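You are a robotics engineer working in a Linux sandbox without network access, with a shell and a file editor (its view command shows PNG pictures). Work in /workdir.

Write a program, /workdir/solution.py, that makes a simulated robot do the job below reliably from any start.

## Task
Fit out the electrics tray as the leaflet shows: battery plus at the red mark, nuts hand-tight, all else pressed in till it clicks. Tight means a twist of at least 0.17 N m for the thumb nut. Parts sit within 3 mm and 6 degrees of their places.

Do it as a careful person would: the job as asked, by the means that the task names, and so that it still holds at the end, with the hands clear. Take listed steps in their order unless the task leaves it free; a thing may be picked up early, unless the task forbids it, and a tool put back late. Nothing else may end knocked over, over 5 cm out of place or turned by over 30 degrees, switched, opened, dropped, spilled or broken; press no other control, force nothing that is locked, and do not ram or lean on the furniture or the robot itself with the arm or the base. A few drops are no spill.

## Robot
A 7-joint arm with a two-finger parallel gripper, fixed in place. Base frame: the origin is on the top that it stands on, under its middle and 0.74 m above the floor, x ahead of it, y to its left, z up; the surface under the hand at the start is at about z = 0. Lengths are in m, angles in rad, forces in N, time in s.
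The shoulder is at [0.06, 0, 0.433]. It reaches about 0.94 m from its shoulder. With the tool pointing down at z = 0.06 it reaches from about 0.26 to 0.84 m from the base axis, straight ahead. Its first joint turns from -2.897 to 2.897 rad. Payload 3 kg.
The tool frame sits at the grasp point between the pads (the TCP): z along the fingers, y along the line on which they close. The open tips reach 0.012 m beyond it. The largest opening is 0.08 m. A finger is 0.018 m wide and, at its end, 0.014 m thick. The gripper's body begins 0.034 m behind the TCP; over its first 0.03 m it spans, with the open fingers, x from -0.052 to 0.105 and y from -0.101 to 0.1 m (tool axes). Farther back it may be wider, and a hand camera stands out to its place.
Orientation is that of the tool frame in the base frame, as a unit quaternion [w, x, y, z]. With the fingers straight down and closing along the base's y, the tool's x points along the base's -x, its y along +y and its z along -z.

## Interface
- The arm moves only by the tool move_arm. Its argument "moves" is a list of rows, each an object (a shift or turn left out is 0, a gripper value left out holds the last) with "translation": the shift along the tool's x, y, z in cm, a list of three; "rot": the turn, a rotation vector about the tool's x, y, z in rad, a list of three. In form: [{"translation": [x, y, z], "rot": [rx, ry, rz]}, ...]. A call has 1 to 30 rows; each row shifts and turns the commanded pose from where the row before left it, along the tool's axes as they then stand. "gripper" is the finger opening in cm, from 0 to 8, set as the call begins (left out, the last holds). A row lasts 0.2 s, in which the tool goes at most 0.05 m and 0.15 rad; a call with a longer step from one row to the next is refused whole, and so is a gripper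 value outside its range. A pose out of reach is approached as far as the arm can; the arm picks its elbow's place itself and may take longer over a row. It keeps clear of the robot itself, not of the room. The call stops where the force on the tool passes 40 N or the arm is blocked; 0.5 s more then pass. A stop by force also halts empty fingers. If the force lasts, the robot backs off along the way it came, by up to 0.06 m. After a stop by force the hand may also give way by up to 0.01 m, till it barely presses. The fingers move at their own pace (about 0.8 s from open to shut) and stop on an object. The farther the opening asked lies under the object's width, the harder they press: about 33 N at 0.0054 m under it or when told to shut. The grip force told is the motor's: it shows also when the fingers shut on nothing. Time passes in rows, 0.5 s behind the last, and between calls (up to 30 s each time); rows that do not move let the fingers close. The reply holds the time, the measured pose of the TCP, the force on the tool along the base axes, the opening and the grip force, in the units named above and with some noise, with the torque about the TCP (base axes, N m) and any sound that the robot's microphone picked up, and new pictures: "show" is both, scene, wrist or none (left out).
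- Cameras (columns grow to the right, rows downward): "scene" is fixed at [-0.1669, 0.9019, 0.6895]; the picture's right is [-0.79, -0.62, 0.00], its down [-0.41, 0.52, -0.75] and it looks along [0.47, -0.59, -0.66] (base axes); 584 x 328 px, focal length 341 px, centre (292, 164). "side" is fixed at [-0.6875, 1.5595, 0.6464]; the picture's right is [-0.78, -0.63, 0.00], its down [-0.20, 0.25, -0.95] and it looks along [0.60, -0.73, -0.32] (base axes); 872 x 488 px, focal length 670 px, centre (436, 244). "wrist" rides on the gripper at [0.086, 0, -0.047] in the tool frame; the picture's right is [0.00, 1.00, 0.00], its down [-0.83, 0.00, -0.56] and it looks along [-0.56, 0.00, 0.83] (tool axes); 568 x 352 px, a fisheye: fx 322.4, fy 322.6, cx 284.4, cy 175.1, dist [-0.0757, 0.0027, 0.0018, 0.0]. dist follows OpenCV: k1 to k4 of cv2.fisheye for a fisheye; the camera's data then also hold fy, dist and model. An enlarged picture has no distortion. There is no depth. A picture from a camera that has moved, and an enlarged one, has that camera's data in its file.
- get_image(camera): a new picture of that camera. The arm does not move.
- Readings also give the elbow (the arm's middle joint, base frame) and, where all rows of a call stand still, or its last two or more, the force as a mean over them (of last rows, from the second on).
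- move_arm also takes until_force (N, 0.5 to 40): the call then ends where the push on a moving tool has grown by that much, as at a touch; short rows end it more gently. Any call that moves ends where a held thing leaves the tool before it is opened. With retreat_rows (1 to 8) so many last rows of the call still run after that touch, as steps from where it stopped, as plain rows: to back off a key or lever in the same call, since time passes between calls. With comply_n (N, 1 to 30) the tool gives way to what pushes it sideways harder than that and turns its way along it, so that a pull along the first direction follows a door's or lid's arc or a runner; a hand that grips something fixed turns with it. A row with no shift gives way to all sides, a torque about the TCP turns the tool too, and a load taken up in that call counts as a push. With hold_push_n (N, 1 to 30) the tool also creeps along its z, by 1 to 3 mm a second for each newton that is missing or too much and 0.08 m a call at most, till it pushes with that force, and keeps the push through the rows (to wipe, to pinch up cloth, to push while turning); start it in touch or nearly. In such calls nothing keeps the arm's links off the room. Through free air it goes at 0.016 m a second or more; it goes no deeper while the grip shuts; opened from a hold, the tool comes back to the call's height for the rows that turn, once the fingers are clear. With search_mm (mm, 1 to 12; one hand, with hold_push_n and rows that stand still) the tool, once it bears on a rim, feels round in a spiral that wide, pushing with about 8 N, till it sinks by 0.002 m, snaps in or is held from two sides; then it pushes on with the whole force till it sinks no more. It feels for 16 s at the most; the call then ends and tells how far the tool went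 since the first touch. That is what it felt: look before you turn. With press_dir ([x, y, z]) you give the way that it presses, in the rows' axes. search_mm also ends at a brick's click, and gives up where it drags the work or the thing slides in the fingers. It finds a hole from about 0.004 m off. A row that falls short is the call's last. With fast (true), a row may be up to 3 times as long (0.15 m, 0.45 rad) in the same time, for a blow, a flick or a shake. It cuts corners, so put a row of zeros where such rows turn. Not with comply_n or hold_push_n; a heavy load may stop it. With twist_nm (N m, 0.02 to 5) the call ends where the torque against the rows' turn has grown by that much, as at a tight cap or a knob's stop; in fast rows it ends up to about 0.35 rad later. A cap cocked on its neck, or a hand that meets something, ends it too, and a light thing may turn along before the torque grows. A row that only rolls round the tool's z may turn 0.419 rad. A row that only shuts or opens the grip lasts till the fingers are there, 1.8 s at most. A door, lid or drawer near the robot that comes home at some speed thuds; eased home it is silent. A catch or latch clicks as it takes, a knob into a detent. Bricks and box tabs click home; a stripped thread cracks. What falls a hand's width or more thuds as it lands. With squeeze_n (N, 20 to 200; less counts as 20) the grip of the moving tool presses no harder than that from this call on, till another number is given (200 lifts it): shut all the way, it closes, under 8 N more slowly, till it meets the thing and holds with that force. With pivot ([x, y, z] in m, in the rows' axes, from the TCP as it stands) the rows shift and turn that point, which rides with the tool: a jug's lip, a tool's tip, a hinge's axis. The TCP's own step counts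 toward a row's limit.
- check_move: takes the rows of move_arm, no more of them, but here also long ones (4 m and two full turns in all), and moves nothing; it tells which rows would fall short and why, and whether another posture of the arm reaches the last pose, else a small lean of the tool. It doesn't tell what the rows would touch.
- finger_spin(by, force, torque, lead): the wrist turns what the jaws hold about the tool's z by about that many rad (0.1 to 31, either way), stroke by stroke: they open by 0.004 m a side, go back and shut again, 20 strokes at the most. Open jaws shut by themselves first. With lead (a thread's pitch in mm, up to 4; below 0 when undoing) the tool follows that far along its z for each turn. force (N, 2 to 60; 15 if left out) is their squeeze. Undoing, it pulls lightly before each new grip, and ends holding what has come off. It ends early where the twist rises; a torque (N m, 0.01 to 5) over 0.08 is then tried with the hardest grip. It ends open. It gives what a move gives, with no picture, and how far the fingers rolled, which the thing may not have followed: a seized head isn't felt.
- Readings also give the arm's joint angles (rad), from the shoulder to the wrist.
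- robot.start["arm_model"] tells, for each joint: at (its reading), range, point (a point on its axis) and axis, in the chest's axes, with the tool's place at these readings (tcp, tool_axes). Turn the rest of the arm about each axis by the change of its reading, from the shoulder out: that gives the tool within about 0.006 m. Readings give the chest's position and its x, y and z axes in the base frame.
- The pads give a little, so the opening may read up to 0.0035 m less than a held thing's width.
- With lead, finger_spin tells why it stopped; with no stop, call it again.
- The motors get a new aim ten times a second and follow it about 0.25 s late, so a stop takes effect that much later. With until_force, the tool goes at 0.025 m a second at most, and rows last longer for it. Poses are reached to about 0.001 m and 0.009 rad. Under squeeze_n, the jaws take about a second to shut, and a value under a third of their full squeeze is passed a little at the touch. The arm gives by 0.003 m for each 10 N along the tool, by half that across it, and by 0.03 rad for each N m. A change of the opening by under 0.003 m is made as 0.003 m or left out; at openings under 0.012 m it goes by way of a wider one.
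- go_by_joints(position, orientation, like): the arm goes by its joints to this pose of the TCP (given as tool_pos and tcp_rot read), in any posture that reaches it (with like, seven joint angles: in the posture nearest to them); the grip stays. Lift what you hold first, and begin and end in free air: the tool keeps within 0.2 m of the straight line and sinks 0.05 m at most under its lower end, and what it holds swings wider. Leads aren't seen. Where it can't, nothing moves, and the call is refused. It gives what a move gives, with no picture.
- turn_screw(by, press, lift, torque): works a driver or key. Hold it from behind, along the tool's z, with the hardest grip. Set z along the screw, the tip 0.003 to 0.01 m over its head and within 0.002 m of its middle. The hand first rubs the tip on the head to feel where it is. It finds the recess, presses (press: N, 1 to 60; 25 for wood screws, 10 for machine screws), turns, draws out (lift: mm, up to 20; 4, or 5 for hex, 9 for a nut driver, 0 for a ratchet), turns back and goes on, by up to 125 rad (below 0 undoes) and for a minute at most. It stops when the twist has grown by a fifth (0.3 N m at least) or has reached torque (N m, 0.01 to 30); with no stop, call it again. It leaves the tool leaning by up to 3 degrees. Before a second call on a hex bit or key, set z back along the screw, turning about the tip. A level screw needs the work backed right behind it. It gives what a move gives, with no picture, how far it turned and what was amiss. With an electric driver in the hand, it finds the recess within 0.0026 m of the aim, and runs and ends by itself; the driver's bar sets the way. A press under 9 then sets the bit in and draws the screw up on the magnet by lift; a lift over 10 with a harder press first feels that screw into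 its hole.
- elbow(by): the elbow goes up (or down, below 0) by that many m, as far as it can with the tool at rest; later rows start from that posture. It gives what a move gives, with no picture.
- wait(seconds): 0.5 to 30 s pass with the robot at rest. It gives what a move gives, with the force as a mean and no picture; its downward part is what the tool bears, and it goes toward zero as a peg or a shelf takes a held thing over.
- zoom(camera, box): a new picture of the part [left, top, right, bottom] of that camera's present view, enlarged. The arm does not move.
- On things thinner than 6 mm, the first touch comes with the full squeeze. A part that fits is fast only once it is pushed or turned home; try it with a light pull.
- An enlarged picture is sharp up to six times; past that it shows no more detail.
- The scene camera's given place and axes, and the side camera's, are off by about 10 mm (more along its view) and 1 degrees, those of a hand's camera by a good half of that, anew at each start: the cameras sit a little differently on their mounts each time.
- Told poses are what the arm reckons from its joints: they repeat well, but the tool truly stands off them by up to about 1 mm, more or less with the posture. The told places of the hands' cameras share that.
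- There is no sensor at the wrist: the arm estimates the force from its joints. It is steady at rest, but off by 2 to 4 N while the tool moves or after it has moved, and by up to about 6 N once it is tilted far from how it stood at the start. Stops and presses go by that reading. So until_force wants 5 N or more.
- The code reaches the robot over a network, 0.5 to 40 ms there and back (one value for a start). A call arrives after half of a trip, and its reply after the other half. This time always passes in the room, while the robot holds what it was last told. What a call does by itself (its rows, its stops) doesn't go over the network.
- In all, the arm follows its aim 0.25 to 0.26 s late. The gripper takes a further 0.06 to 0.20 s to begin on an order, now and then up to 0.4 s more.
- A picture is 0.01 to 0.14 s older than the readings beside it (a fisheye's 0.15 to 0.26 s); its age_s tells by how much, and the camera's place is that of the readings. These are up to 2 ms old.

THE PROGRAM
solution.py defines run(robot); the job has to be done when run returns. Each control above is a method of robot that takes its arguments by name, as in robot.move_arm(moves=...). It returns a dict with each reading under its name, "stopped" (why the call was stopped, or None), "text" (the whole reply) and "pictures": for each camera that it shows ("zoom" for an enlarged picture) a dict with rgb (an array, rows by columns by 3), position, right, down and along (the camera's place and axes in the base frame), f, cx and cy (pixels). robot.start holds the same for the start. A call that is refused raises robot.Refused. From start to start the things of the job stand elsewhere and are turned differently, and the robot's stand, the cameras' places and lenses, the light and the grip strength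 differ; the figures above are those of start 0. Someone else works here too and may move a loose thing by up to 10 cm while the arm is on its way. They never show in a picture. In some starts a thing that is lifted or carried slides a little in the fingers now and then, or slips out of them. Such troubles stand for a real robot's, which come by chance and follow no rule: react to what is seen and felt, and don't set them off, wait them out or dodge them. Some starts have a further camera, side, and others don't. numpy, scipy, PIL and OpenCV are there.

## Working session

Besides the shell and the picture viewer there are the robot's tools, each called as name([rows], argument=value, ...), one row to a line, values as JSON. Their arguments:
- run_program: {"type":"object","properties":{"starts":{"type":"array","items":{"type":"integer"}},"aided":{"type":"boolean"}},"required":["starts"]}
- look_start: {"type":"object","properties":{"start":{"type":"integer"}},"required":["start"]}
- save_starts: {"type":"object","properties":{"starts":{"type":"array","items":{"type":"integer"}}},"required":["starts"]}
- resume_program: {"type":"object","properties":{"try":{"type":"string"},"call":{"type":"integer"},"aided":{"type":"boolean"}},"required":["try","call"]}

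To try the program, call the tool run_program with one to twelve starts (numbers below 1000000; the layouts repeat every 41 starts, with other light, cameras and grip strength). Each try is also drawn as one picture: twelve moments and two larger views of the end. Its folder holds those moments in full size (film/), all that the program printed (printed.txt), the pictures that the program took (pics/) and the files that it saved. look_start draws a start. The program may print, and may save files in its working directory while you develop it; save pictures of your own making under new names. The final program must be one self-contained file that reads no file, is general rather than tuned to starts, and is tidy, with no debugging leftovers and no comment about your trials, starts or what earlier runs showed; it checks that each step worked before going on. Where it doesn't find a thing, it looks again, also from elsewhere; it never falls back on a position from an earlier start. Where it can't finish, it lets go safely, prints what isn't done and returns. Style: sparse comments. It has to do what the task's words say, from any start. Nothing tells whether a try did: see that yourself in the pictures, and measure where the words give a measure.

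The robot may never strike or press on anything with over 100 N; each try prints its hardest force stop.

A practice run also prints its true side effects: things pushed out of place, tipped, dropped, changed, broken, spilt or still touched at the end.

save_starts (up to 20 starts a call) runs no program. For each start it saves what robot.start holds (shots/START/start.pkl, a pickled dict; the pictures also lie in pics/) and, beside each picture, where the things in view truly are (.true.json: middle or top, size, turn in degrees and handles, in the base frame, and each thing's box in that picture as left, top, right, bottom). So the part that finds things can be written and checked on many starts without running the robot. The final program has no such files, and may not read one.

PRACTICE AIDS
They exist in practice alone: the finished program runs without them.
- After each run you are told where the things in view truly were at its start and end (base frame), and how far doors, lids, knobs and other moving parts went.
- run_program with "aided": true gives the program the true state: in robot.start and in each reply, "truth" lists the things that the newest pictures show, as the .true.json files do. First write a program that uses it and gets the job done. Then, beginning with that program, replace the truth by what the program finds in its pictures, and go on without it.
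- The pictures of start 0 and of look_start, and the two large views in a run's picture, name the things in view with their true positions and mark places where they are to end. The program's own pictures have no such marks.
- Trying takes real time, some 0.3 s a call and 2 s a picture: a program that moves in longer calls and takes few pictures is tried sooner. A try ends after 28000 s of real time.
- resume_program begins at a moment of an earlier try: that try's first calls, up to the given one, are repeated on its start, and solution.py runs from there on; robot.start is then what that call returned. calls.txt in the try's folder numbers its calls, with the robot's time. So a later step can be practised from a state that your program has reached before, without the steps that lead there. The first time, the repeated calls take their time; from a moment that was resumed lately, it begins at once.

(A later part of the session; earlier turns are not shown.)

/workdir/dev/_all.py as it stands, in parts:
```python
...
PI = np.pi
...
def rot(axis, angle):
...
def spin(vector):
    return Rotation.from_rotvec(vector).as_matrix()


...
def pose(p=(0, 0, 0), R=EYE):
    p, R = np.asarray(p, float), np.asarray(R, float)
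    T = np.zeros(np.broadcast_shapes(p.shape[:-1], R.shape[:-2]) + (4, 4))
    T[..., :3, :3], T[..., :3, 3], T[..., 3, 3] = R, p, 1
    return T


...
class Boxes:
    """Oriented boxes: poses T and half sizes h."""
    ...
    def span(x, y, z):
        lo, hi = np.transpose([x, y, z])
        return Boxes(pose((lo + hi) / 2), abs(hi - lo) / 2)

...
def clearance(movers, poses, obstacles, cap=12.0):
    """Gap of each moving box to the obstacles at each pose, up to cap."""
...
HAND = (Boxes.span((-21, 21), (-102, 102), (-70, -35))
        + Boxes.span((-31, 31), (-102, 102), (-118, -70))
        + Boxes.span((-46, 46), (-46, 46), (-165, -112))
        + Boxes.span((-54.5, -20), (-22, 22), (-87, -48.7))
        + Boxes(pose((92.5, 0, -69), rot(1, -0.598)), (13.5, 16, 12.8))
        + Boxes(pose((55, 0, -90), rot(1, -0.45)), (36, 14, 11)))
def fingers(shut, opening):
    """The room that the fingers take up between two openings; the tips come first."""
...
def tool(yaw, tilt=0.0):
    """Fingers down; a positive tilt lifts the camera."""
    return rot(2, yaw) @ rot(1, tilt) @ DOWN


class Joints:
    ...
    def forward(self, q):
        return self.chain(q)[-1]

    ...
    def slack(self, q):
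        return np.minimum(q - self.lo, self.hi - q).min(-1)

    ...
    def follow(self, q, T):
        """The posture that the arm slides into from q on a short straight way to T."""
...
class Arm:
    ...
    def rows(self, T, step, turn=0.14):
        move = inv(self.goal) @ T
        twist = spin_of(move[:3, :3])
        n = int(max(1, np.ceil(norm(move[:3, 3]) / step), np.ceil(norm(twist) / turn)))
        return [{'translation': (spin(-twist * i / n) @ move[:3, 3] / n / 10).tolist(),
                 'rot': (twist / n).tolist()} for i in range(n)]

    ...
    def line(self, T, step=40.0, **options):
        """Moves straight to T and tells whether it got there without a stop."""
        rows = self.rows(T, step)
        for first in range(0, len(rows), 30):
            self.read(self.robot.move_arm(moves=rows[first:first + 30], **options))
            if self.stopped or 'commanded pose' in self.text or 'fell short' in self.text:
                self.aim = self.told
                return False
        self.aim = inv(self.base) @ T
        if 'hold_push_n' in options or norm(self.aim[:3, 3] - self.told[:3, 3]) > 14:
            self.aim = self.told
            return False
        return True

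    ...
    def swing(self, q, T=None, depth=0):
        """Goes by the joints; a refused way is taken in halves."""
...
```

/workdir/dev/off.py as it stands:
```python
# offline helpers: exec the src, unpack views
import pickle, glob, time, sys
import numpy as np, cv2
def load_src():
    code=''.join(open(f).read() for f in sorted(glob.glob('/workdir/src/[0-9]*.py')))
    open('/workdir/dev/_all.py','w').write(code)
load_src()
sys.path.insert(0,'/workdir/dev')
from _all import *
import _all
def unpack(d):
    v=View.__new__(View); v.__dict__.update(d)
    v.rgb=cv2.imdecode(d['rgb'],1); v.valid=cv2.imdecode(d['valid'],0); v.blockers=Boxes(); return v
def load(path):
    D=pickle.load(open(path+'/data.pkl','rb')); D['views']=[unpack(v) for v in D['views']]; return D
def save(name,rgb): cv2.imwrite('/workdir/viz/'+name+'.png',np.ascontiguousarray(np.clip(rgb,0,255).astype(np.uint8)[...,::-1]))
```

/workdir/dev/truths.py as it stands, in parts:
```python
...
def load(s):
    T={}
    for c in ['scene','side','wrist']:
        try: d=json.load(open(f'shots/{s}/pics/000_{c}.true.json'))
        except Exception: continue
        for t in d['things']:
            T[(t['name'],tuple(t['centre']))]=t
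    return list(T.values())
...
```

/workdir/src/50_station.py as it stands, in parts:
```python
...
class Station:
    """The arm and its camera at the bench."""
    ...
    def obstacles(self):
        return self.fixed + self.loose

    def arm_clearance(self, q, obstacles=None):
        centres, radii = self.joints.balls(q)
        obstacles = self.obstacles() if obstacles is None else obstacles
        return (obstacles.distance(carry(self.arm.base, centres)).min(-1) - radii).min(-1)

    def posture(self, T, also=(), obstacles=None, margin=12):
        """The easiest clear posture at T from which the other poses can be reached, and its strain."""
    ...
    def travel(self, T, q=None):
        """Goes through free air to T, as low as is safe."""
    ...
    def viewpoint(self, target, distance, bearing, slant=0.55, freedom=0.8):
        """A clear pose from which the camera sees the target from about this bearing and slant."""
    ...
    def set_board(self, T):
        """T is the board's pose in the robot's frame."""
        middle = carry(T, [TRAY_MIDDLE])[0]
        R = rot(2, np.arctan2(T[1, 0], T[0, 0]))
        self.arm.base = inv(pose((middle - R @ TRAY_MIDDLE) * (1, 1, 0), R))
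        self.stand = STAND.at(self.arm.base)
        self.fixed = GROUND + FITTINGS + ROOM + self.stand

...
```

run_program(starts=[0,1,2,4,5,6,7,8,9,10,11,12], aided=true)

```text
start 0: the program ran to its end; ended at 61 s after 59 calls; force stops 0; side effects: none; picture: runs/029_start0/film.png
truly, at the start (base frame, m): scooter battery middle [0.395, 0.545, 0.056], turned -90.0 degrees; hold-down bar middle [0.32, 0.632, 0.015], turned 176.0 degrees; fifteen amp fuse middle [0.302, -0.088, 0.009], turned -77.0 degrees; ten amp fuse middle [0.363, 0.052, 0.012], turned 62.0 degrees; twenty amp fuse middle [0.478, 0.0, 0.003], turned 18.0 degrees; thirty amp fuse middle [0.295, 0.054, 0.012], turned -68.0 degrees; thumb nut middle [0.247, 0.591, 0.017], turned 101.0 degrees; thumb nut middle [0.27, 0.521, 0.017], turned 170.0 degrees; terminal cap middle [0.145, 0.683, 0.008], turned -162.0 degrees; terminal cap middle [0.277, 0.456, 0.017], turned 107.0 degrees; square relay middle [0.394, 0.098, 0.028], turned 168.0 degrees; square relay middle [0.463, -0.061, 0.012], turned -175.0 degrees; ignition unit middle [0.471, 0.086, 0.02], turned 90.0 degrees; finned regulator middle [0.4, -0.02, 0.028], turned -90.0 degrees; round flasher middle [0.335, -0.04, 0.03], turned -90.0 degrees; fuse cover middle [0.213, 0.025, 0.021], turned -90.0 degrees
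truly, at the end (base frame, m): scooter battery middle [0.395, 0.545, 0.056], turned -90.0 degrees; hold-down bar middle [0.32, 0.632, 0.015], turned 176.0 degrees; five amp fuse middle [0.275, 0.007, 0.018], turned -90.0 degrees; ten amp fuse middle [0.252, 0.084, 0.012], turned 150.0 degrees; fifteen amp fuse middle [0.302, -0.088, 0.009], turned -77.0 degrees; ten amp fuse middle [0.363, 0.052, 0.012], turned 62.0 degrees; twenty amp fuse middle [0.478, 0.0, 0.003], turned 18.0 degrees; thirty amp fuse middle [0.295, 0.054, 0.012], turned -68.0 degrees; thumb nut middle [0.247, 0.591, 0.017], turned 101.0 degrees; thumb nut middle [0.27, 0.521, 0.017], turned 170.0 degrees; terminal cap middle [0.145, 0.683, 0.008], turned -162.0 degrees; terminal cap middle [0.277, 0.456, 0.017], turned 107.0 degrees; square relay middle [0.394, 0.098, 0.028], turned 168.0 degrees; square relay middle [0.463, -0.061, 0.012], turned -175.0 degrees; ignition unit middle [0.471, 0.086, 0.02], turned 90.0 degrees; finned regulator middle [0.4, -0.02, 0.028], turned -90.0 degrees
tray [279.8 281.   -0. ] 14
cal [286.4 279.6  -0. ] -91.0 [-0.4  5.5 -0.8] [ 0.0033 -0.0173  0.0175] 47
time 124

start 1: the program crashed; ended at 53 s after 51 calls; force stops 0; side effects: none; picture: runs/029_start1/film.png
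truly, at the start (base frame, m): scooter battery middle [0.345, 0.645, 0.056], turned -90.0 degrees; hold-down bar middle [0.247, 0.642, 0.015], turned 93.0 degrees; five amp fuse middle [0.243, 0.184, 0.012], turned 170.0 degrees; ten amp fuse middle [0.241, 0.0, 0.003], turned -112.0 degrees; fifteen amp fuse middle [0.361, 0.126, 0.012], turned -49.0 degrees; ten amp fuse middle [0.257, 0.158, 0.012], turned 118.0 degrees; twenty amp fuse middle [0.225, 0.169, 0.018], turned -90.0 degrees; thirty amp fuse middle [0.252, 0.052, 0.012], turned -179.0 degrees; thumb nut middle [0.202, 0.707, 0.017], turned -172.0 degrees; thumb nut middle [0.171, 0.563, 0.017], turned -34.0 degrees; terminal cap middle [0.18, 0.652, 0.017], turned -79.0 degrees; terminal cap middle [0.35, 0.732, 0.017], turned -86.0 degrees; square relay middle [0.361, 0.259, 0.021], turned 26.0 degrees; square relay middle [0.285, 0.125, 0.028], turned -90.0 degrees; ignition unit middle [0.35, 0.175, 0.036], turned -90.0 degrees; finned regulator middle [0.362, -0.015, 0.021], turned 0.0 degrees
truly, at the end (base frame, m): scooter battery middle [0.345, 0.645, 0.056], turned -90.0 degrees; hold-down bar middle [0.247, 0.642, 0.015], turned 93.0 degrees; five amp fuse middle [0.243, 0.184, 0.012], turned 170.0 degrees; ten amp fuse middle [0.241, 0.0, 0.003], turned -112.0 degrees; fifteen amp fuse middle [0.361, 0.126, 0.012], turned -49.0 degrees; ten amp fuse middle [0.257, 0.158, 0.012], turned 118.0 degrees; twenty amp fuse middle [0.225, 0.169, 0.018], turned -90.0 degrees; thirty amp fuse middle [0.252, 0.052, 0.012], turned -179.0 degrees; thumb nut middle [0.202, 0.707, 0.017], turned -172.0 degrees; thumb nut middle [0.171, 0.563, 0.017], turned -34.0 degrees; terminal cap middle [0.18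, 0.652, 0.017], turned -79.0 degrees; terminal cap middle [0.35, 0.732, 0.017], turned -86.0 degrees; square relay middle [0.361, 0.259, 0.021], turned 26.0 degrees; square relay middle [0.285, 0.125, 0.028], turned -90.0 degrees; ignition unit middle [0.35, 0.175, 0.036], turned -90.0 degrees; finned regulator middle [0.362, -0.015, 0.021], turned 0.0 degrees
tray [234.  378.1  -0. ] 14
cal [236.1 379.8  -0. ] -89.56 [ 0.7 -1.9 11.5] [-0.0038 -0.0002 -0.0067] 48
time 101
Traceback (most recent call last):
  File "solution.py", line 1009, in run
    S.travel(*S.viewpoint(np.array([x,20,10.]),400,b,0.45,0.8)); S.shoot(grid((x-200,x+200),(-230,245),[10]),0.55)
    ~~~~~~~~^^^^^^^^^^^^^^^^^^^^^^^^^^^^^^^^^^^^^^^^^^^^^^^^^^^
  File "solution.py", line 867, in travel
    raise Trouble('no clear way to a place')
<run_path>.Trouble: no clear way to a place

start 2: the program crashed; ended at 51 s after 51 calls; force stops 0; side effects: none; picture: runs/029_start2/film.png
truly, at the start (base frame, m): scooter battery middle [0.735, 0.177, 0.056], turned -135.0 degrees; hold-down bar middle [0.686, 0.226, 0.022], turned -135.0 degrees; five amp fuse middle [0.357, -0.296, 0.003], turned 141.0 degrees; ten amp fuse middle [0.337, -0.101, 0.012], turned -81.0 degrees; fifteen amp fuse middle [0.281, -0.196, 0.012], turned 135.0 degrees; ten amp fuse middle [0.361, -0.162, 0.012], turned 146.0 degrees; twenty amp fuse middle [0.353, -0.075, 0.012], turned -64.0 degrees; thirty amp fuse middle [0.259, -0.165, 0.012], turned 19.0 degrees; thumb nut middle [0.683, 0.325, 0.017], turned 124.0 degrees; thumb nut middle [0.559, 0.233, 0.017], turned 95.0 degrees; terminal cap middle [0.578, 0.373, 0.008], turned 0.0 degrees; terminal cap middle [0.663, 0.258, 0.017],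 turned -117.0 degrees; square relay middle [0.619, -0.061, 0.012], turned 126.0 degrees; square relay middle [0.325, -0.149, 0.028], turned -135.0 degrees; ignition unit middle [0.407, -0.159, 0.036], turned -135.0 degrees; finned regulator middle [0.339, -0.226, 0.028], turned -135.0 degrees
truly, at the end (base frame, m): scooter battery middle [0.735, 0.177, 0.056], turned -135.0 degrees; hold-down bar middle [0.686, 0.226, 0.022], turned -135.0 degrees; five amp fuse middle [0.357, -0.296, 0.003], turned 141.0 degrees; ten amp fuse middle [0.337, -0.101, 0.012], turned -81.0 degrees; fifteen amp fuse middle [0.281, -0.196, 0.012], turned 135.0 degrees; ten amp fuse middle [0.361, -0.162, 0.012], turned 146.0 degrees; twenty amp fuse middle [0.353, -0.075, 0.012], turned -64.0 degrees; thirty amp fuse middle [0.259, -0.165, 0.012], turned 19.0 degrees; thumb nut middle [0.683, 0.325, 0.017], turned 124.0 degrees; thumb nut middle [0.559, 0.233, 0.017], turned 95.0 degrees; terminal cap middle [0.578, 0.373, 0.008], turned 0.0 degrees; terminal cap middle [0.663, 0.258, 0.017], turned -117.0 degrees; square relay middle [0.619, -0.061, 0.012], turned 126.0 degrees; square relay middle [0.325, -0.149, 0.028], turned -135.0 degrees; ignition unit middle [0.407, -0.159, 0.036], turned -135.0 degrees; finned regulator middle [0.339, -0.226, 0.028], turned -135.0 degrees
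tray [475.5  55.6  -0. ] 12
cal [469.4  66.8  -0. ] -135.98 [ 5.7 -2.1 -3.9] [0.0035 0.0063 0.0112] 43
time 106
Traceback (most recent call last):
  File "solution.py", line 1009, in run
    S.travel(*S.viewpoint(np.array([x,20,10.]),400,b,0.45,0.8)); S.shoot(grid((x-200,x+200),(-230,245),[10]),0.55)
    ~~~~~~~~^^^^^^^^^^^^^^^^^^^^^^^^^^^^^^^^^^^^^^^^^^^^^^^^^^^
  File "solution.py", line 867, in travel
    raise Trouble('no clear way to a place')
<run_path>.Trouble: no clear way to a place

start 4: the program crashed; ended at 54 s after 51 calls; force stops 0; side effects: none; picture: runs/029_start4/film.png
truly, at the start (base frame, m): scooter battery middle [0.345, 0.645, 0.056], turned -90.0 degrees; hold-down bar middle [0.275, 0.645, 0.022], turned -90.0 degrees; five amp fuse middle [0.249, 0.087, 0.012], turned 108.0 degrees; ten amp fuse middle [0.252, 0.156, 0.012], turned -165.0 degrees; fifteen amp fuse middle [0.342, 0.123, 0.012], turned -34.0 degrees; ten amp fuse middle [0.251, 0.208, 0.012], turned -144.0 degrees; twenty amp fuse middle [0.161, 0.217, 0.012], turned 102.0 degrees; thirty amp fuse middle [0.239, 0.02, 0.012], turned -105.0 degrees; thumb nut middle [0.186, 0.701, 0.017], turned -30.0 degrees; thumb nut middle [0.229, 0.566, 0.017], turned 19.0 degrees; terminal cap middle [0.227, 0.654, 0.017], turned -166.0 degrees; terminal cap middle [0.168, 0.629, 0.017], turned 160.0 degrees; square relay middle [0.43, 0.301, 0.012], turned 130.0 degrees; square relay middle [0.285, 0.125, 0.028], turned -90.0 degrees; ignition unit middle [0.428, 0.365, 0.012], turned 85.0 degrees; finned regulator middle [0.35, 0.08, 0.028], turned -90.0 degrees
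truly, at the end (base frame, m): scooter battery middle [0.345, 0.645, 0.056], turned -90.0 degrees; hold-down bar middle [0.275, 0.645, 0.022], turned -90.0 degrees; five amp fuse middle [0.249, 0.087, 0.012], turned 108.0 degrees; ten amp fuse middle [0.252, 0.156, 0.012], turned -165.0 degrees; fifteen amp fuse middle [0.342, 0.123, 0.012], turned -34.0 degrees; ten amp fuse middle [0.251, 0.208, 0.012], turned -144.0 degrees; twenty amp fuse middle [0.161, 0.217, 0.012], turned 102.0 degrees; thirty amp fuse middle [0.239, 0.02, 0.012], turned -105.0 degrees; thumb nut middle [0.186, 0.701, 0.017], turned -30.0 degrees; thumb nut middle [0.229, 0.566, 0.017], turned 19.0 degrees; terminal cap middle [0.227, 0.654, 0.017], turned -166.0 degrees; terminal cap middle [0.168, 0.629, 0.017], turned 160.0 degrees; square relay middle [0.43, 0.301, 0.012], turned 130.0 degrees; square relay middle [0.285, 0.125, 0.028], turned -90.0 degrees; ignition unit middle [0.428, 0.365, 0.012], turned 85.0 degrees; finned regulator middle [0.35, 0.08, 0.028], turned -90.0 degrees
tray [234.  377.2  -0. ] 14
cal [234.2 380.7  -0. ] -89.97 [0.7 3.9 2.4] [ 0.0031  0.0024 -0.0029] 46
time 107
Traceback (most recent call last):
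  File "solution.py", line 1009, in run
    S.travel(*S.viewpoint(np.array([x,20,10.]),400,b,0.45,0.8)); S.shoot(grid((x-200,x+200),(-230,245),[10]),0.55)
    ~~~~~~~~^^^^^^^^^^^^^^^^^^^^^^^^^^^^^^^^^^^^^^^^^^^^^^^^^^^
  File "solution.py", line 867, in travel
    raise Trouble('no clear way to a place')
<run_path>.Trouble: no clear way to a place

start 5: the program ran to its end; ended at 59 s after 61 calls; force stops 0; side effects: none; picture: runs/029_start5/film.png
truly, at the start (base frame, m): scooter battery middle [0.395, 0.645, 0.056], turned -90.0 degrees; hold-down bar middle [0.325, 0.645, 0.022], turned -90.0 degrees; five amp fuse middle [0.305, 0.083, 0.012], turned -7.0 degrees; ten amp fuse middle [0.305, 0.122, 0.012], turned -177.0 degrees; fifteen amp fuse middle [0.275, 0.045, 0.018], turned -90.0 degrees; ten amp fuse middle [0.275, 0.138, 0.018], turned -90.0 degrees; twenty amp fuse middle [0.362, 0.083, 0.012], turned -8.0 degrees; thirty amp fuse middle [0.353, 0.012, 0.007], turned -90.0 degrees; thumb nut middle [0.223, 0.726, 0.017], turned 176.0 degrees; thumb nut middle [0.246, 0.604, 0.017], turned 89.0 degrees; terminal cap middle [0.225, 0.807, 0.008], turned -158.0 degrees; terminal cap middle [0.235, 0.561, 0.017], turned -91.0 degrees; square relay middle [0.475, 0.192, 0.012], turned -81.0 degrees; square relay middle [0.335, 0.125, 0.028], turned -90.0 degrees; ignition unit middle [0.4, 0.175, 0.036], turned -90.0 degrees; finned regulator middle [0.4, 0.08, 0.028], turned -90.0 degrees
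truly, at the end (base frame, m): scooter battery middle [0.395, 0.645, 0.056], turned -90.0 degrees; hold-down bar middle [0.325, 0.645, 0.022], turned -90.0 degrees; five amp fuse middle [0.305, 0.083, 0.012], turned -7.0 degrees; ten amp fuse middle [0.305, 0.122, 0.012], turned -177.0 degrees; fifteen amp fuse middle [0.275, 0.045, 0.018], turned -90.0 degrees; ten amp fuse middle [0.275, 0.138, 0.018], turned -90.0 degrees; twenty amp fuse middle [0.362, 0.083, 0.012], turned -8.0 degrees; thirty amp fuse middle [0.353, 0.012, 0.007], turned -90.0 degrees; thumb nut middle [0.223, 0.726, 0.017], turned 176.0 degrees; thumb nut middle [0.246, 0.604, 0.017], turned 89.0 degrees; terminal cap middle [0.225, 0.807, 0.008], turned -158.0 degrees; terminal cap middle [0.235, 0.561, 0.017], turned -91.0 degrees; square relay middle [0.475, 0.192, 0.012], turned -81.0 degrees; square relay middle [0.335, 0.125, 0.028], turned -90.0 degrees; ignition unit middle [0.4, 0.175, 0.036], turned -90.0 degrees; finned regulator middle [0.4, 0.08, 0.028], turned -90.0 degrees
tray [282.8 372.   -0. ] 11
cal [284.1 380.8  -0. ] -88.74 [ 2.6  3.1 -0.2] [-0.0104  0.0085 -0.0134] 41
time 126

start 6: the program ran to its end; ended at 62 s after 58 calls; force stops 0; side effects: none; picture: runs/029_start6/film.png
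truly, at the start (base frame, m): scooter battery middle [0.395, 0.445, 0.056], turned -90.0 degrees; hold-down bar middle [0.325, 0.445, 0.022], turned -90.0 degrees; five amp fuse middle [0.409, -0.081, 0.012], turned 75.0 degrees; ten amp fuse middle [0.431, -0.2, 0.003], turned -110.0 degrees; fifteen amp fuse middle [0.386, -0.177, 0.012], turned -81.0 degrees; ten amp fuse middle [0.279, -0.078, 0.019], turned 40.0 degrees; twenty amp fuse middle [0.275, -0.031, 0.018], turned -90.0 degrees; thirty amp fuse middle [0.282, -0.174, 0.012], turned -52.0 degrees; thumb nut middle [0.27, 0.527, 0.017], turned 165.0 degrees; thumb nut middle [0.228, 0.365, 0.017], turned -80.0 degrees; terminal cap middle [0.143, 0.603, 0.008], turned -94.0 degrees; terminal cap middle [0.283, 0.357, 0.017], turned 166.0 degrees; square relay middle [0.411, 0.229, 0.021], turned -106.0 degrees; square relay middle [0.335, -0.075, 0.028], turned -90.0 degrees; ignition unit middle [0.479, -0.033, 0.012], turned 166.0 degrees; finned regulator middle [0.4, -0.12, 0.028], turned -90.0 degrees
truly, at the end (base frame, m): scooter battery middle [0.395, 0.445, 0.056], turned -90.0 degrees; hold-down bar middle [0.325, 0.445, 0.022], turned -90.0 degrees; five amp fuse middle [0.409, -0.081, 0.012], turned 75.0 degrees; ten amp fuse middle [0.431, -0.2, 0.003], turned -110.0 degrees; fifteen amp fuse middle [0.386, -0.177, 0.012], turned -81.0 degrees; ten amp fuse middle [0.279, -0.078, 0.019], turned 40.0 degrees; twenty amp fuse middle [0.275, -0.031, 0.018], turned -90.0 degrees; thirty amp fuse middle [0.282, -0.174, 0.012], turned -52.0 degrees; thumb nut middle [0.27, 0.527, 0.017], turned 165.0 degrees; thumb nut middle [0.228, 0.365, 0.017], turned -80.0 degrees; terminal cap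 middle [0.143, 0.603, 0.008], turned -94.0 degrees; terminal cap middle [0.283, 0.357, 0.017], turned 166.0 degrees; square relay middle [0.411, 0.229, 0.021], turned -106.0 degrees; square relay middle [0.335, -0.075, 0.028], turned -90.0 degrees; ignition unit middle [0.479, -0.033, 0.012], turned 166.0 degrees; finned regulator middle [0.4, -0.12, 0.028], turned -90.0 degrees
tray [284.9 183.9  -0. ] 10
cal [284.8 181.6  -0. ] -90.27 [-1.7  1.7 10.9] [ 0.0125  0.001  -0.0072] 44
time 125

start 7: the program crashed; ended at 50 s after 50 calls; force stops 0; side effects: none; picture: runs/029_start7/film.png
truly, at the start (base frame, m): scooter battery middle [0.735, 0.177, 0.056], turned -135.0 degrees; hold-down bar middle [0.686, 0.226, 0.022], turned -135.0 degrees; five amp fuse middle [0.308, -0.27, 0.012], turned -175.0 degrees; ten amp fuse middle [0.345, -0.08, 0.012], turned 125.0 degrees; fifteen amp fuse middle [0.226, -0.163, 0.018], turned -135.0 degrees; ten amp fuse middle [0.221, -0.21, 0.003], turned -5.0 degrees; twenty amp fuse middle [0.442, -0.218, 0.003], turned 149.0 degrees; thirty amp fuse middle [0.362, -0.142, 0.012], turned 49.0 degrees; thumb nut middle [0.662, 0.295, 0.017], turned 61.0 degrees; thumb nut middle [0.586, 0.21, 0.017], turned 34.0 degrees; terminal cap middle [0.752, 0.373, 0.008], turned -22.0 degrees; terminal cap middle [0.573, 0.304, 0.017], turned -78.0 degrees; square relay middle [0.545, -0.134, 0.012], turned 147.0 degrees; square relay middle [0.325, -0.149, 0.028], turned -135.0 degrees; ignition unit middle [0.649, -0.01, 0.027], turned -127.0 degrees; finned regulator middle [0.339, -0.226, 0.028], turned -135.0 degrees
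truly, at the end (base frame, m): scooter battery middle [0.735, 0.177, 0.056], turned -135.0 degrees; hold-down bar middle [0.686, 0.226, 0.022], turned -135.0 degrees; five amp fuse middle [0.308, -0.27, 0.012], turned -175.0 degrees; ten amp fuse middle [0.345, -0.08, 0.012], turned 125.0 degrees; fifteen amp fuse middle [0.226, -0.163, 0.018], turned -135.0 degrees; ten amp fuse middle [0.221, -0.21, 0.003], turned -5.0 degrees; twenty amp fuse middle [0.442, -0.218, 0.003], turned 149.0 degrees; thirty amp fuse middle [0.362, -0.142, 0.012], turned 49.0 degrees; thumb nut middle [0.662, 0.295, 0.017], turned 61.0 degrees; thumb nut middle [0.586, 0.21, 0.017], turned 34.0 degrees; terminal cap middle [0.752, 0.373, 0.008], turned -22.0 degrees; terminal cap middle [0.573, 0.304, 0.017], turned -78.0 degrees; square relay middle [0.545, -0.134, 0.012], turned 147.0 degrees; square relay middle [0.325, -0.149, 0.028], turned -135.0 degrees; ignition unit middle [0.649, -0.01, 0.027], turned -127.0 degrees; finned regulator middle [0.339, -0.226, 0.028], turned -135.0 degrees
tray [464.4  68.4  -0. ] 9
cal [470.5  68.1  -0. ] -135.14 [-3.1  3.   0.7] [-0.0054  0.001  -0.0002] 34
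time 102
Traceback (most recent call last):
  File "solution.py", line 1009, in run
    S.travel(*S.viewpoint(np.array([x,20,10.]),400,b,0.45,0.8)); S.shoot(grid((x-200,x+200),(-230,245),[10]),0.55)
    ~~~~~~~~^^^^^^^^^^^^^^^^^^^^^^^^^^^^^^^^^^^^^^^^^^^^^^^^^^^
  File "solution.py", line 867, in travel
    raise Trouble('no clear way to a place')
<run_path>.Trouble: no clear way to a place

start 8: the program ran to its end; ended at 61 s after 59 calls; force stops 0; side effects: none; picture: runs/029_start8/film.png
truly, at the start (base frame, m): scooter battery middle [0.395, 0.545, 0.056], turned -90.0 degrees; hold-down bar middle [0.306, 0.613, 0.015], turned -116.0 degrees; five amp fuse middle [0.31, -0.064, 0.012], turned -165.0 degrees; ten amp fuse middle [0.275, 0.1, 0.018], turned -90.0 degrees; fifteen amp fuse middle [0.333, -0.037, 0.012], turned 71.0 degrees; ten amp fuse middle [0.275, 0.038, 0.018], turned -90.0 degrees; twenty amp fuse middle [0.394, -0.124, 0.003], turned 16.0 degrees; thirty amp fuse middle [0.31, -0.013, 0.012], turned -99.0 degrees; thumb nut middle [0.226, 0.628, 0.017], turned 86.0 degrees; thumb nut middle [0.306, 0.472, 0.017], turned 48.0 degrees; terminal cap middle [0.028, 0.601, 0.008], turned -173.0 degrees; terminal cap middle [0.215, 0.446, 0.017], turned 89.0 degrees; square relay middle [0.4, 0.09, 0.028], turned 90.0 degrees; square relay middle [0.335, 0.025, 0.028], turned -90.0 degrees; ignition unit middle [0.48, 0.231, 0.012], turned 80.0 degrees; finned regulator middle [0.4, 0.014, 0.028], turned -13.0 degrees
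truly, at the end (base frame, m): scooter battery middle [0.395, 0.545, 0.056], turned -90.0 degrees; hold-down bar middle [0.306, 0.613, 0.015], turned -116.0 degrees; five amp fuse middle [0.31, -0.064, 0.012], turned -165.0 degrees; ten amp fuse middle [0.275, 0.1, 0.018], turned -90.0 degrees; fifteen amp fuse middle [0.333, -0.037, 0.012], turned 71.0 degrees; ten amp fuse middle [0.275, 0.038, 0.018], turned -90.0 degrees; twenty amp fuse middle [0.394, -0.124, 0.003], turned 16.0 degrees; thirty amp fuse middle [0.31, -0.013, 0.012], turned -99.0 degrees; thumb nut middle [0.226, 0.628, 0.017], turned 86.0 degrees; thumb nut middle [0.306, 0.472, 0.017], turned 48.0 degrees; terminal cap middle [0.028, 0.601, 0.008], turned -173.0 degrees; terminal cap middle [0.215, 0.446, 0.017], turned 89.0 degrees; square relay middle [0.4, 0.09, 0.028], turned 90.0 degrees; square relay middle [0.335, 0.025, 0.028], turned -90.0 degrees; ignition unit middle [0.48, 0.231, 0.012], turned 80.0 degrees; finned regulator middle [0.4, 0.014, 0.028], turned -13.0 degrees
tray [280.1 279.5  -0. ] 14
cal [283.7 280.6  -0. ] -89.91 [-4.1  3.1 -2.8] [-0.0012  0.0027  0.0066] 48
time 111

start 9: the program crashed; ended at 55 s after 51 calls; force stops 0; side effects: none; picture: runs/029_start9/film.png
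truly, at the start (base frame, m): scooter battery middle [0.345, 0.645, 0.056], turned -90.0 degrees; hold-down bar middle [0.275, 0.645, 0.022], turned -90.0 degrees; five amp fuse middle [0.269, 0.022, 0.012], turned -73.0 degrees; ten amp fuse middle [0.356, 0.04, 0.012], turned -67.0 degrees; fifteen amp fuse middle [0.406, 0.082, 0.003], turned -99.0 degrees; ten amp fuse middle [0.249, 0.114, 0.012], turned 18.0 degrees; twenty amp fuse middle [0.319, 0.035, 0.012], turned -153.0 degrees; thirty amp fuse middle [0.365, 0.122, 0.012], turned 120.0 degrees; thumb nut middle [0.22, 0.69, 0.017], turned -90.0 degrees; thumb nut middle [0.233, 0.621, 0.017], turned 158.0 degrees; terminal cap middle [0.144, 0.779, 0.008], turned -8.0 degrees; terminal cap middle [0.353, 0.731, 0.017], turned -160.0 degrees; square relay middle [0.285, 0.19, 0.028], turned -90.0 degrees; square relay middle [0.415, 0.126, 0.012], turned -15.0 degrees; ignition unit middle [0.35, 0.175, 0.036], turned -90.0 degrees; finned regulator middle [0.35, 0.08, 0.028], turned -90.0 degrees
truly, at the end (base frame, m): scooter battery middle [0.345, 0.645, 0.056], turned -90.0 degrees; hold-down bar middle [0.275, 0.645, 0.022], turned -90.0 degrees; five amp fuse middle [0.269, 0.022, 0.012], turned -73.0 degrees; ten amp fuse middle [0.356, 0.04, 0.012], turned -67.0 degrees; fifteen amp fuse middle [0.406, 0.082, 0.003], turned -99.0 degrees; ten amp fuse middle [0.249, 0.114, 0.012], turned 18.0 degrees; twenty amp fuse middle [0.319, 0.035, 0.012], turned -153.0 degrees; thirty amp fuse middle [0.365, 0.122, 0.012], turned 120.0 degrees; thumb nut middle [0.22, 0.69, 0.017], turned -90.0 degrees; thumb nut middle [0.233, 0.621, 0.017], turned 158.0 degrees; terminal cap middle [0.144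, 0.779, 0.008], turned -8.0 degrees; terminal cap middle [0.353, 0.731, 0.017], turned -160.0 degrees; square relay middle [0.285, 0.19, 0.028], turned -90.0 degrees; square relay middle [0.415, 0.126, 0.012], turned -15.0 degrees; ignition unit middle [0.35, 0.175, 0.036], turned -90.0 degrees; finned regulator middle [0.35, 0.08, 0.028], turned -90.0 degrees
tray [231.9 384.1  -0. ] 11
cal [236.1 378.9  -0. ] -90.7 [-1.8 -0.1 -5.2] [ 0.0022 -0.0141  0.0112] 40
time 107
Traceback (most recent call last):
  File "solution.py", line 1009, in run
    S.travel(*S.viewpoint(np.array([x,20,10.]),400,b,0.45,0.8)); S.shoot(grid((x-200,x+200),(-230,245),[10]),0.55)
    ~~~~~~~~^^^^^^^^^^^^^^^^^^^^^^^^^^^^^^^^^^^^^^^^^^^^^^^^^^^
  File "solution.py", line 867, in travel
    raise Trouble('no clear way to a place')
<run_path>.Trouble: no clear way to a place

start 10: the program crashed; ended at 49 s after 48 calls; force stops 0; side effects: none; picture: runs/029_start10/film.png
truly, at the start (base frame, m): scooter battery middle [0.751, 0.194, 0.056], turned 72.0 degrees; hold-down bar middle [0.686, 0.226, 0.022], turned -135.0 degrees; five amp fuse middle [0.303, -0.272, 0.012], turned -136.0 degrees; ten amp fuse middle [0.336, -0.053, 0.018], turned -135.0 degrees; fifteen amp fuse middle [0.262, -0.241, 0.008], turned -122.0 degrees; ten amp fuse middle [0.383, -0.184, 0.012], turned 91.0 degrees; twenty amp fuse middle [0.286, -0.136, 0.012], turned 132.0 degrees; thirty amp fuse middle [0.373, -0.324, 0.003], turned -159.0 degrees; thumb nut middle [0.702, 0.323, 0.017], turned 167.0 degrees; thumb nut middle [0.617, 0.253, 0.017], turned 9.0 degrees; terminal cap middle [0.754, 0.373, 0.008], turned 49.0 degrees; terminal cap middle [0.551, 0.295, 0.017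], turned -32.0 degrees; square relay middle [0.527, -0.134, 0.012], turned 68.0 degrees; square relay middle [0.325, -0.148, 0.028], turned -135.0 degrees; ignition unit middle [0.397, -0.125, 0.036], turned 69.0 degrees; finned regulator middle [0.339, -0.226, 0.028], turned -135.0 degrees
truly, at the end (base frame, m): scooter battery middle [0.751, 0.194, 0.056], turned 72.0 degrees; hold-down bar middle [0.686, 0.226, 0.022], turned -135.0 degrees; five amp fuse middle [0.303, -0.272, 0.012], turned -136.0 degrees; ten amp fuse middle [0.336, -0.053, 0.018], turned -135.0 degrees; fifteen amp fuse middle [0.262, -0.241, 0.008], turned -122.0 degrees; ten amp fuse middle [0.383, -0.184, 0.012], turned 91.0 degrees; twenty amp fuse middle [0.286, -0.136, 0.012], turned 132.0 degrees; thirty amp fuse middle [0.373, -0.324, 0.003], turned -159.0 degrees; thumb nut middle [0.702, 0.323, 0.017], turned 167.0 degrees; thumb nut middle [0.617, 0.253, 0.017], turned 9.0 degrees; terminal cap middle [0.754, 0.373, 0.008], turned 49.0 degrees; terminal cap middle [0.551, 0.295, 0.017], turned -32.0 degrees; square relay middle [0.527, -0.134, 0.012], turned 68.0 degrees; square relay middle [0.325, -0.148, 0.028], turned -135.0 degrees; ignition unit middle [0.397, -0.125, 0.036], turned 69.0 degrees; finned regulator middle [0.339, -0.226, 0.028], turned -135.0 degrees
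tray [466.7  69.4  -0. ] 11
cal [471.4  67.   -0. ] -136.51 [ 2.3 -1.2 12.3] [-0.0079 -0.0218  0.0262] 42
time 92
Traceback (most recent call last):
  File "solution.py", line 1009, in run
    S.travel(*S.viewpoint(np.array([x,20,10.]),400,b,0.45,0.8)); S.shoot(grid((x-200,x+200),(-230,245),[10]),0.55)
    ~~~~~~~~^^^^^^^^^^^^^^^^^^^^^^^^^^^^^^^^^^^^^^^^^^^^^^^^^^^
  File "solution.py", line 867, in travel
    raise Trouble('no clear way to a place')
<run_path>.Trouble: no clear way to a place

start 11: the program ran to its end; ended at 60 s after 59 calls; force stops 0; side effects: none; picture: runs/029_start11/film.png
truly, at the start (base frame, m): scooter battery middle [0.395, 0.545, 0.056], turned -90.0 degrees; hold-down bar middle [0.25, 0.456, 0.015], turned -1.0 degrees; five amp fuse middle [0.49, 0.02, 0.003], turned 7.0 degrees; ten amp fuse middle [0.232, 0.115, 0.012], turned -93.0 degrees; fifteen amp fuse middle [0.368, -0.055, 0.012], turned -4.0 degrees; ten amp fuse middle [0.426, -0.005, 0.012], turned -78.0 degrees; twenty amp fuse middle [0.403, 0.028, 0.012], turned 179.0 degrees; thirty amp fuse middle [0.313, -0.092, 0.006], turned -90.0 degrees; thumb nut middle [0.252, 0.601, 0.017], turned 110.0 degrees; thumb nut middle [0.331, 0.526, 0.017], turned 96.0 degrees; terminal cap middle [0.251, 0.688, 0.008], turned 151.0 degrees; terminal cap middle [0.151, 0.518, 0.008], turned 54.0 degrees; square relay middle [0.368, 0.071, 0.021], turned 166.0 degrees; square relay middle [0.335, 0.025, 0.028], turned -90.0 degrees; ignition unit middle [0.464, 0.152, 0.027], turned -99.0 degrees; finned regulator middle [0.41, -0.079, 0.028], turned 96.0 degrees
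truly, at the end (base frame, m): scooter battery middle [0.395, 0.545, 0.056], turned -90.0 degrees; hold-down bar middle [0.25, 0.456, 0.015], turned -1.0 degrees; five amp fuse middle [0.49, 0.02, 0.003], turned 7.0 degrees; ten amp fuse middle [0.232, 0.115, 0.012], turned -93.0 degrees; fifteen amp fuse middle [0.368, -0.055, 0.012], turned -4.0 degrees; ten amp fuse middle [0.426, -0.005, 0.012], turned -78.0 degrees; twenty amp fuse middle [0.403, 0.028, 0.012], turned 179.0 degrees; thirty amp fuse middle [0.313, -0.092, 0.006], turned -90.0 degrees; thumb nut middle [0.252, 0.601, 0.017], turned 110.0 degrees; thumb nut middle [0.331, 0.526, 0.017], turned 96.0 degrees; terminal cap middle [0.251, 0.688, 0.008], turned 151.0 degrees; terminal cap middle [0.151, 0.518, 0.008], turned 54.0 degrees; square relay middle [0.368, 0.071, 0.021], turned 166.0 degrees; square relay middle [0.335, 0.025, 0.028], turned -90.0 degrees; ignition unit middle [0.464, 0.152, 0.027], turned -99.0 degrees; finned regulator middle [0.41, -0.079, 0.028], turned 96.0 degrees
tray [286.2 276.8  -0. ] 13
cal [284.3 279.2  -0. ] -91.37 [4.4 1.9 7.1] [ 0.0038 -0.0097  0.0276] 50
time 111

start 12: the program ran to its end; ended at 58 s after 57 calls; force stops 0; side effects: none; picture: runs/029_start12/film.png
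truly, at the start (base frame, m): scooter battery middle [0.665, 0.106, 0.056], turned -135.0 degrees; hold-down bar middle [0.615, 0.156, 0.022], turned -135.0 degrees; five amp fuse middle [0.239, -0.31, 0.012], turned -76.0 degrees; ten amp fuse middle [0.228, -0.2, 0.012], turned -138.0 degrees; fifteen amp fuse middle [0.234, -0.244, 0.012], turned 75.0 degrees; ten amp fuse middle [0.239, -0.397, 0.003], turned 11.0 degrees; twenty amp fuse middle [0.244, -0.176, 0.012], turned -140.0 degrees; thirty amp fuse middle [0.237, -0.122, 0.012], turned -142.0 degrees; thumb nut middle [0.619, 0.26, 0.017], turned 6.0 degrees; thumb nut middle [0.535, 0.21, 0.017], turned 10.0 degrees; terminal cap middle [0.653, 0.346, 0.008], turned -126.0 degrees; terminal cap middle [0.424, 0.217, 0.008], turned -126.0 degrees; square relay middle [0.301, -0.173, 0.028], turned -135.0 degrees; square relay middle [0.255, -0.219, 0.028], turned -135.0 degrees; ignition unit middle [0.478, -0.203, 0.012], turned 161.0 degrees; finned regulator middle [0.291, -0.271, 0.028], turned -43.0 degrees
truly, at the end (base frame, m): scooter battery middle [0.665, 0.106, 0.056], turned -135.0 degrees; hold-down bar middle [0.615, 0.156, 0.022], turned -135.0 degrees; five amp fuse middle [0.239, -0.31, 0.012], turned -76.0 degrees; ten amp fuse middle [0.228, -0.2, 0.012], turned -138.0 degrees; fifteen amp fuse middle [0.234, -0.244, 0.012], turned 75.0 degrees; ten amp fuse middle [0.239, -0.397, 0.003], turned 11.0 degrees; twenty amp fuse middle [0.244, -0.176, 0.012], turned -140.0 degrees; thirty amp fuse middle [0.237, -0.122, 0.012], turned -142.0 degrees; thumb nut middle [0.619, 0.26, 0.017], turned 6.0 degrees; thumb nut middle [0.535, 0.21, 0.017], turned 10.0 degrees; terminal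 cap middle [0.653, 0.346, 0.008], turned -126.0 degrees; terminal cap middle [0.424, 0.217, 0.008], turned -126.0 degrees; square relay middle [0.301, -0.173, 0.028], turned -135.0 degrees; square relay middle [0.255, -0.219, 0.028], turned -135.0 degrees; ignition unit middle [0.478, -0.203, 0.012], turned 161.0 degrees; finned regulator middle [0.291, -0.271, 0.028], turned -43.0 degrees
tray [402.4  -6.9  -0. ] 11
cal [399.5  -4.5  -0. ] -135.91 [ 0.6  1.3 -0.6] [ 0.0098 -0.0008  0.0127] 43
time 117
```

```bash
cd /workdir && cat dev/truths.py; python3 - <<'EOF'
import pickle
D=pickle.load(open('/workdir/runs/029_start1/data.pkl','rb'))
print(D['start'].keys()); print(D['start']['arm_model']['range']); print(D['truth'][-1][0][:2])
EOF
tail -5 runs/029_start1/calls.txt; ls shots | tr '\n' ' '
```

```text
import json,glob,sys,pickle
def load(s):
    T={}
    for c in ['scene','side','wrist']:
        try: d=json.load(open(f'shots/{s}/pics/000_{c}.true.json'))
        except Exception: continue
        for t in d['things']:
            T[(t['name'],tuple(t['centre']))]=t
    return list(T.values())
if __name__=='__main__':
    for s in sys.argv[1:]:
        d=pickle.load(open(f'shots/{s}/start.pkl','rb'))
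        print('== start',s,d['tool_pos'],d['tcp_rot'],list(d['pictures']),d['chest position'])
        for t in sorted(load(s),key=lambda t:t['name']):
            print('  %-20s'%t['name'],t['centre'],'yaw',t['yaw'],'tilt',t['tilt'],t['foot_top_z'],{k:v for k,v in t.items() if k not in('name','centre','yaw','tilt','foot_top_z','box','size')} or '')
dict_keys(['stopped', 'text', 't', 'tool_pos', 'tcp_rot', 'ft_force', 'wrist_torque', 'grip_width', 'finger_force', 'joint angles', 'elbow', 'chest position', 'chest axes', 'truth', 'arm_model'])
[[-2.86234, 2.86234], [-1.72788, 1.72788], [-2.86234, 2.86234], [0.10472, 3.03687], [-2.86234, 2.86234], [-0.57596, 3.12414], [-3.64774, 2.07694]]
[{'name': 'scooter battery', 'centre': [0.345, 0.645, 0.056], 'size': [0.113, 0.038, 0.094], 'yaw': -90.0, 'tilt': 0, 'foot_top_z': [0.009, 0.103]}, {'name': 'hold-down bar', 'centre': [0.247, 0.642, 0.015], 'size': [0.158, 0.014, 0.012], 'yaw': 93.0, 'tilt': 0, 'foot_top_z': [0.009, 0.021]}]
47 53.3 s wait
48 53.3 s zoom
49 53.3 s zoom
50 53.4 s zoom
51 53.4 s zoom
0 1 10 11 12 13 14 15 16 17 18 19 2 20 21 22 23 24 25 26 27 28 29 3 30 31 32 33 34 35 36 37 38 39 4 40 41 42 43 5 6 7 8 82 83 9 
```

```bash
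cd /workdir && cat > dev/mock.py <<'EOF'
# kinematic mock of the robot for planner tests
from off import *
POSES=dict(A=(285,280,-90),B=(235,380,-90),C=(470,68,-135),D=(285,380,-90),E=(285,180,-90),F=(400,-4,-135),G=(380,-235,180),H=(380,-285,180))
LAY=dict(A=[0,8,11,14,18,28,39,20],B=[1,4,9,34],C=[2,7,10,13,15,22,26],D=[3,5,23,24,31,33,37],E=[6,16,21,25,29,38,40],F=[12,19,30],G=[17,32,27,35],H=[36])
def board_of(s):
    k=[k for k in LAY if s%41 in LAY[k]][0]; x,y,a=POSES[k]; return pose((x,y,0),rot(2,np.radians(a)))
class Mock:
    class Refused(Exception): pass
    def __init__(s,start=0):
        s.start=pickle.load(open('/workdir/shots/%d/start.pkl'%start,'rb'))
        s.J=Joints(s.start); s.q=np.array(s.start['joint angles']); s.w=0.08; s.log=[]
    def reply(s):
        T=s.J.forward(s.q); x,y,z,w=Rotation.from_matrix(T[:3,:3]).as_quat()
        return {'tcp_rot':[w,x,y,z],'tool_pos':T[:3,3]/1000,'joint angles':s.q,'grip_width':s.w,'ft_force':[0,0,0],'text':'','stopped':None}
    def go_by_joints(s,position,orientation,like):
        s.log.append(('j',round(float(abs(s.q-like).max()),1))); s.q=np.array(like); return s.reply()
    def wait(s,seconds): return s.reply()
    def move_arm(s,moves,gripper=None,**k):
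        if gripper is not None: s.w=gripper/100
        T=s.J.forward(s.q)
        for m in moves:
            T=T@pose(np.array(m.get('translation',[0,0,0]))*10,spin(m.get('rot',[0,0,0])))
            q=s.J.follow(s.q,T)
            if q is None or s.J.slack(q)<0: s.log.append(('short',)); r=s.reply(); r['text']='fell short'; return r
            s.q=q
        s.log.append(('l',)); return s.reply()
def station(start):
    S=Station(Mock(start)); S.set_board(board_of(start)); return S
EOF
cat > dev/t9.py <<'EOF'
from mock import *
np.set_printoptions(precision=2,suppress=True,linewidth=150)
for st in (1,2):
    S=station(st); S.loose=Boxes.span((-500,500),(-200,230),(0,110))
    T=pose(rot(2,0.5)@(390,0,400),tool(0.5,0.45)); S.arm.swing(S.posture(S.arm.base@T)[0])
    for x,b in ((-330,0),(-330,PI),(0,PI),(0,0),(330,PI),(330,0)):
        T,q=S.viewpoint(np.array([x,20,10.]),400,b,0.45,0.8)
        print(st,x,b,q,T[:3,3].round(),S.arm_clearance(q).round())
        t=time.time()
        try: S.travel(T,q)
        except Trouble as e:
            print(e); a=S.arm.q; qs=a+np.linspace(0,1,12)[:,None]*(q-a); Ts=S.arm.base@S.joints.forward(qs)
            print(Ts[:,:3,3].round().T, S.arm_clearance(qs).round(), clearance(fingers(80,80)+HAND,Ts,S.obstacles(),30).min(1).round())
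        print(S.robot.log,round(time.time()-t,2)); S.robot.log=[]
EOF
cd dev; python3 t9.py
```

```text
1 -330 0 [ 1.26  0.42  0.01  1.78 -0.    0.94 -0.3 ] [-241.   19.  323.] 118.0
[('j', 0.8), ('j', 0.7)] 0.0
1 -330 3.141592653589793 [ 1.27  0.75  0.05  1.25  0.01  1.   -3.41] [-371.   21.  332.] 120.0
[('j', 3.1)] 0.0
1 0 3.141592653589793 [ 1.25  0.05 -0.11  2.32  0.01  0.78 -3.38] [-87.  39. 323.] 140.0
[('j', 1.1)] 0.0
1 0 0 [ 0.99 -0.44 -0.    2.83 -0.    0.75 -0.59] [ 89.  19. 323.] 48.0
[('j', 2.8)] 0.0
1 330 3.141592653589793 [ 0.98 -0.42 -0.34  2.83 -0.29  0.91 -3.42] [193.  79. 299.] 52.0
[('j', 2.8)] 0.0
1 330 0 [-1.05 -0.76  0.38  2.82  0.39  1.24 -2.72] [536.  60. 378.] 46.0
no clear way to a place
[[193. 225. 259. 293. 328. 361. 394. 426. 456. 485. 511. 536.]
 [ 79.  97. 110. 119. 123. 124. 121. 114. 104.  92.  77.  60.]
 [299. 309. 319. 329. 338. 347. 355. 361. 367. 372. 376. 378.]] [52. 48. 47. 48. 50. 51. 45. 22.  6.  5. 21. 46.] [30. 30. 30. 30. 30. 30. 30. 30. 30. 30. 30. 30.]
[] 0.11
2 -330 0 [ 0.37  0.38 -0.01  1.84  0.    0.92 -0.43] [-243.   20.  323.] 118.0
[('j', 0.8), ('j', 0.7)] 0.0
2 -330 3.141592653589793 [ 0.2   0.69  0.29  1.39 -0.16  0.95 -3.42] [-370.   20.  333.] 117.0
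[('j', 3.0)] 0.0
2 0 3.141592653589793 [ 0.26  0.04 -0.09  2.32  0.01  0.78 -3.36] [-80.  54. 323.] 140.0
[('j', 0.9)] 0.0
2 0 0 [-0.03 -0.4   0.    2.79  0.    0.75 -0.81] [ 87.  20. 323.] 64.0
[('j', 2.6)] 0.0
2 330 3.141592653589793 [ 0.6  -0.56 -0.9   2.78 -0.68  1.02 -3.46] [185.  49. 299.] 65.0
[('j', 2.6)] 0.0
2 330 0 [-1.22 -0.85 -0.01  2.85 -0.    1.14 -2.01] [461.  20. 413.] 37.0
no clear way to a place
[[185. 210. 237. 264. 291. 318. 344. 370. 394. 418. 440. 461.]
 [ 49.  59.  65.  70.  72.  71.  67.  62.  54.  44.  33.  20.]
 [299. 313. 326. 340. 352. 364. 375. 386. 394. 402. 408. 413.]] [ 65.  63.  62.  60.  57.  50.  18. -10. -26. -17.   7.  37.] [30. 30. 30. 30. 30. 30. 30. 30. 30. 30. 30. 30.]
[] 0.09
```

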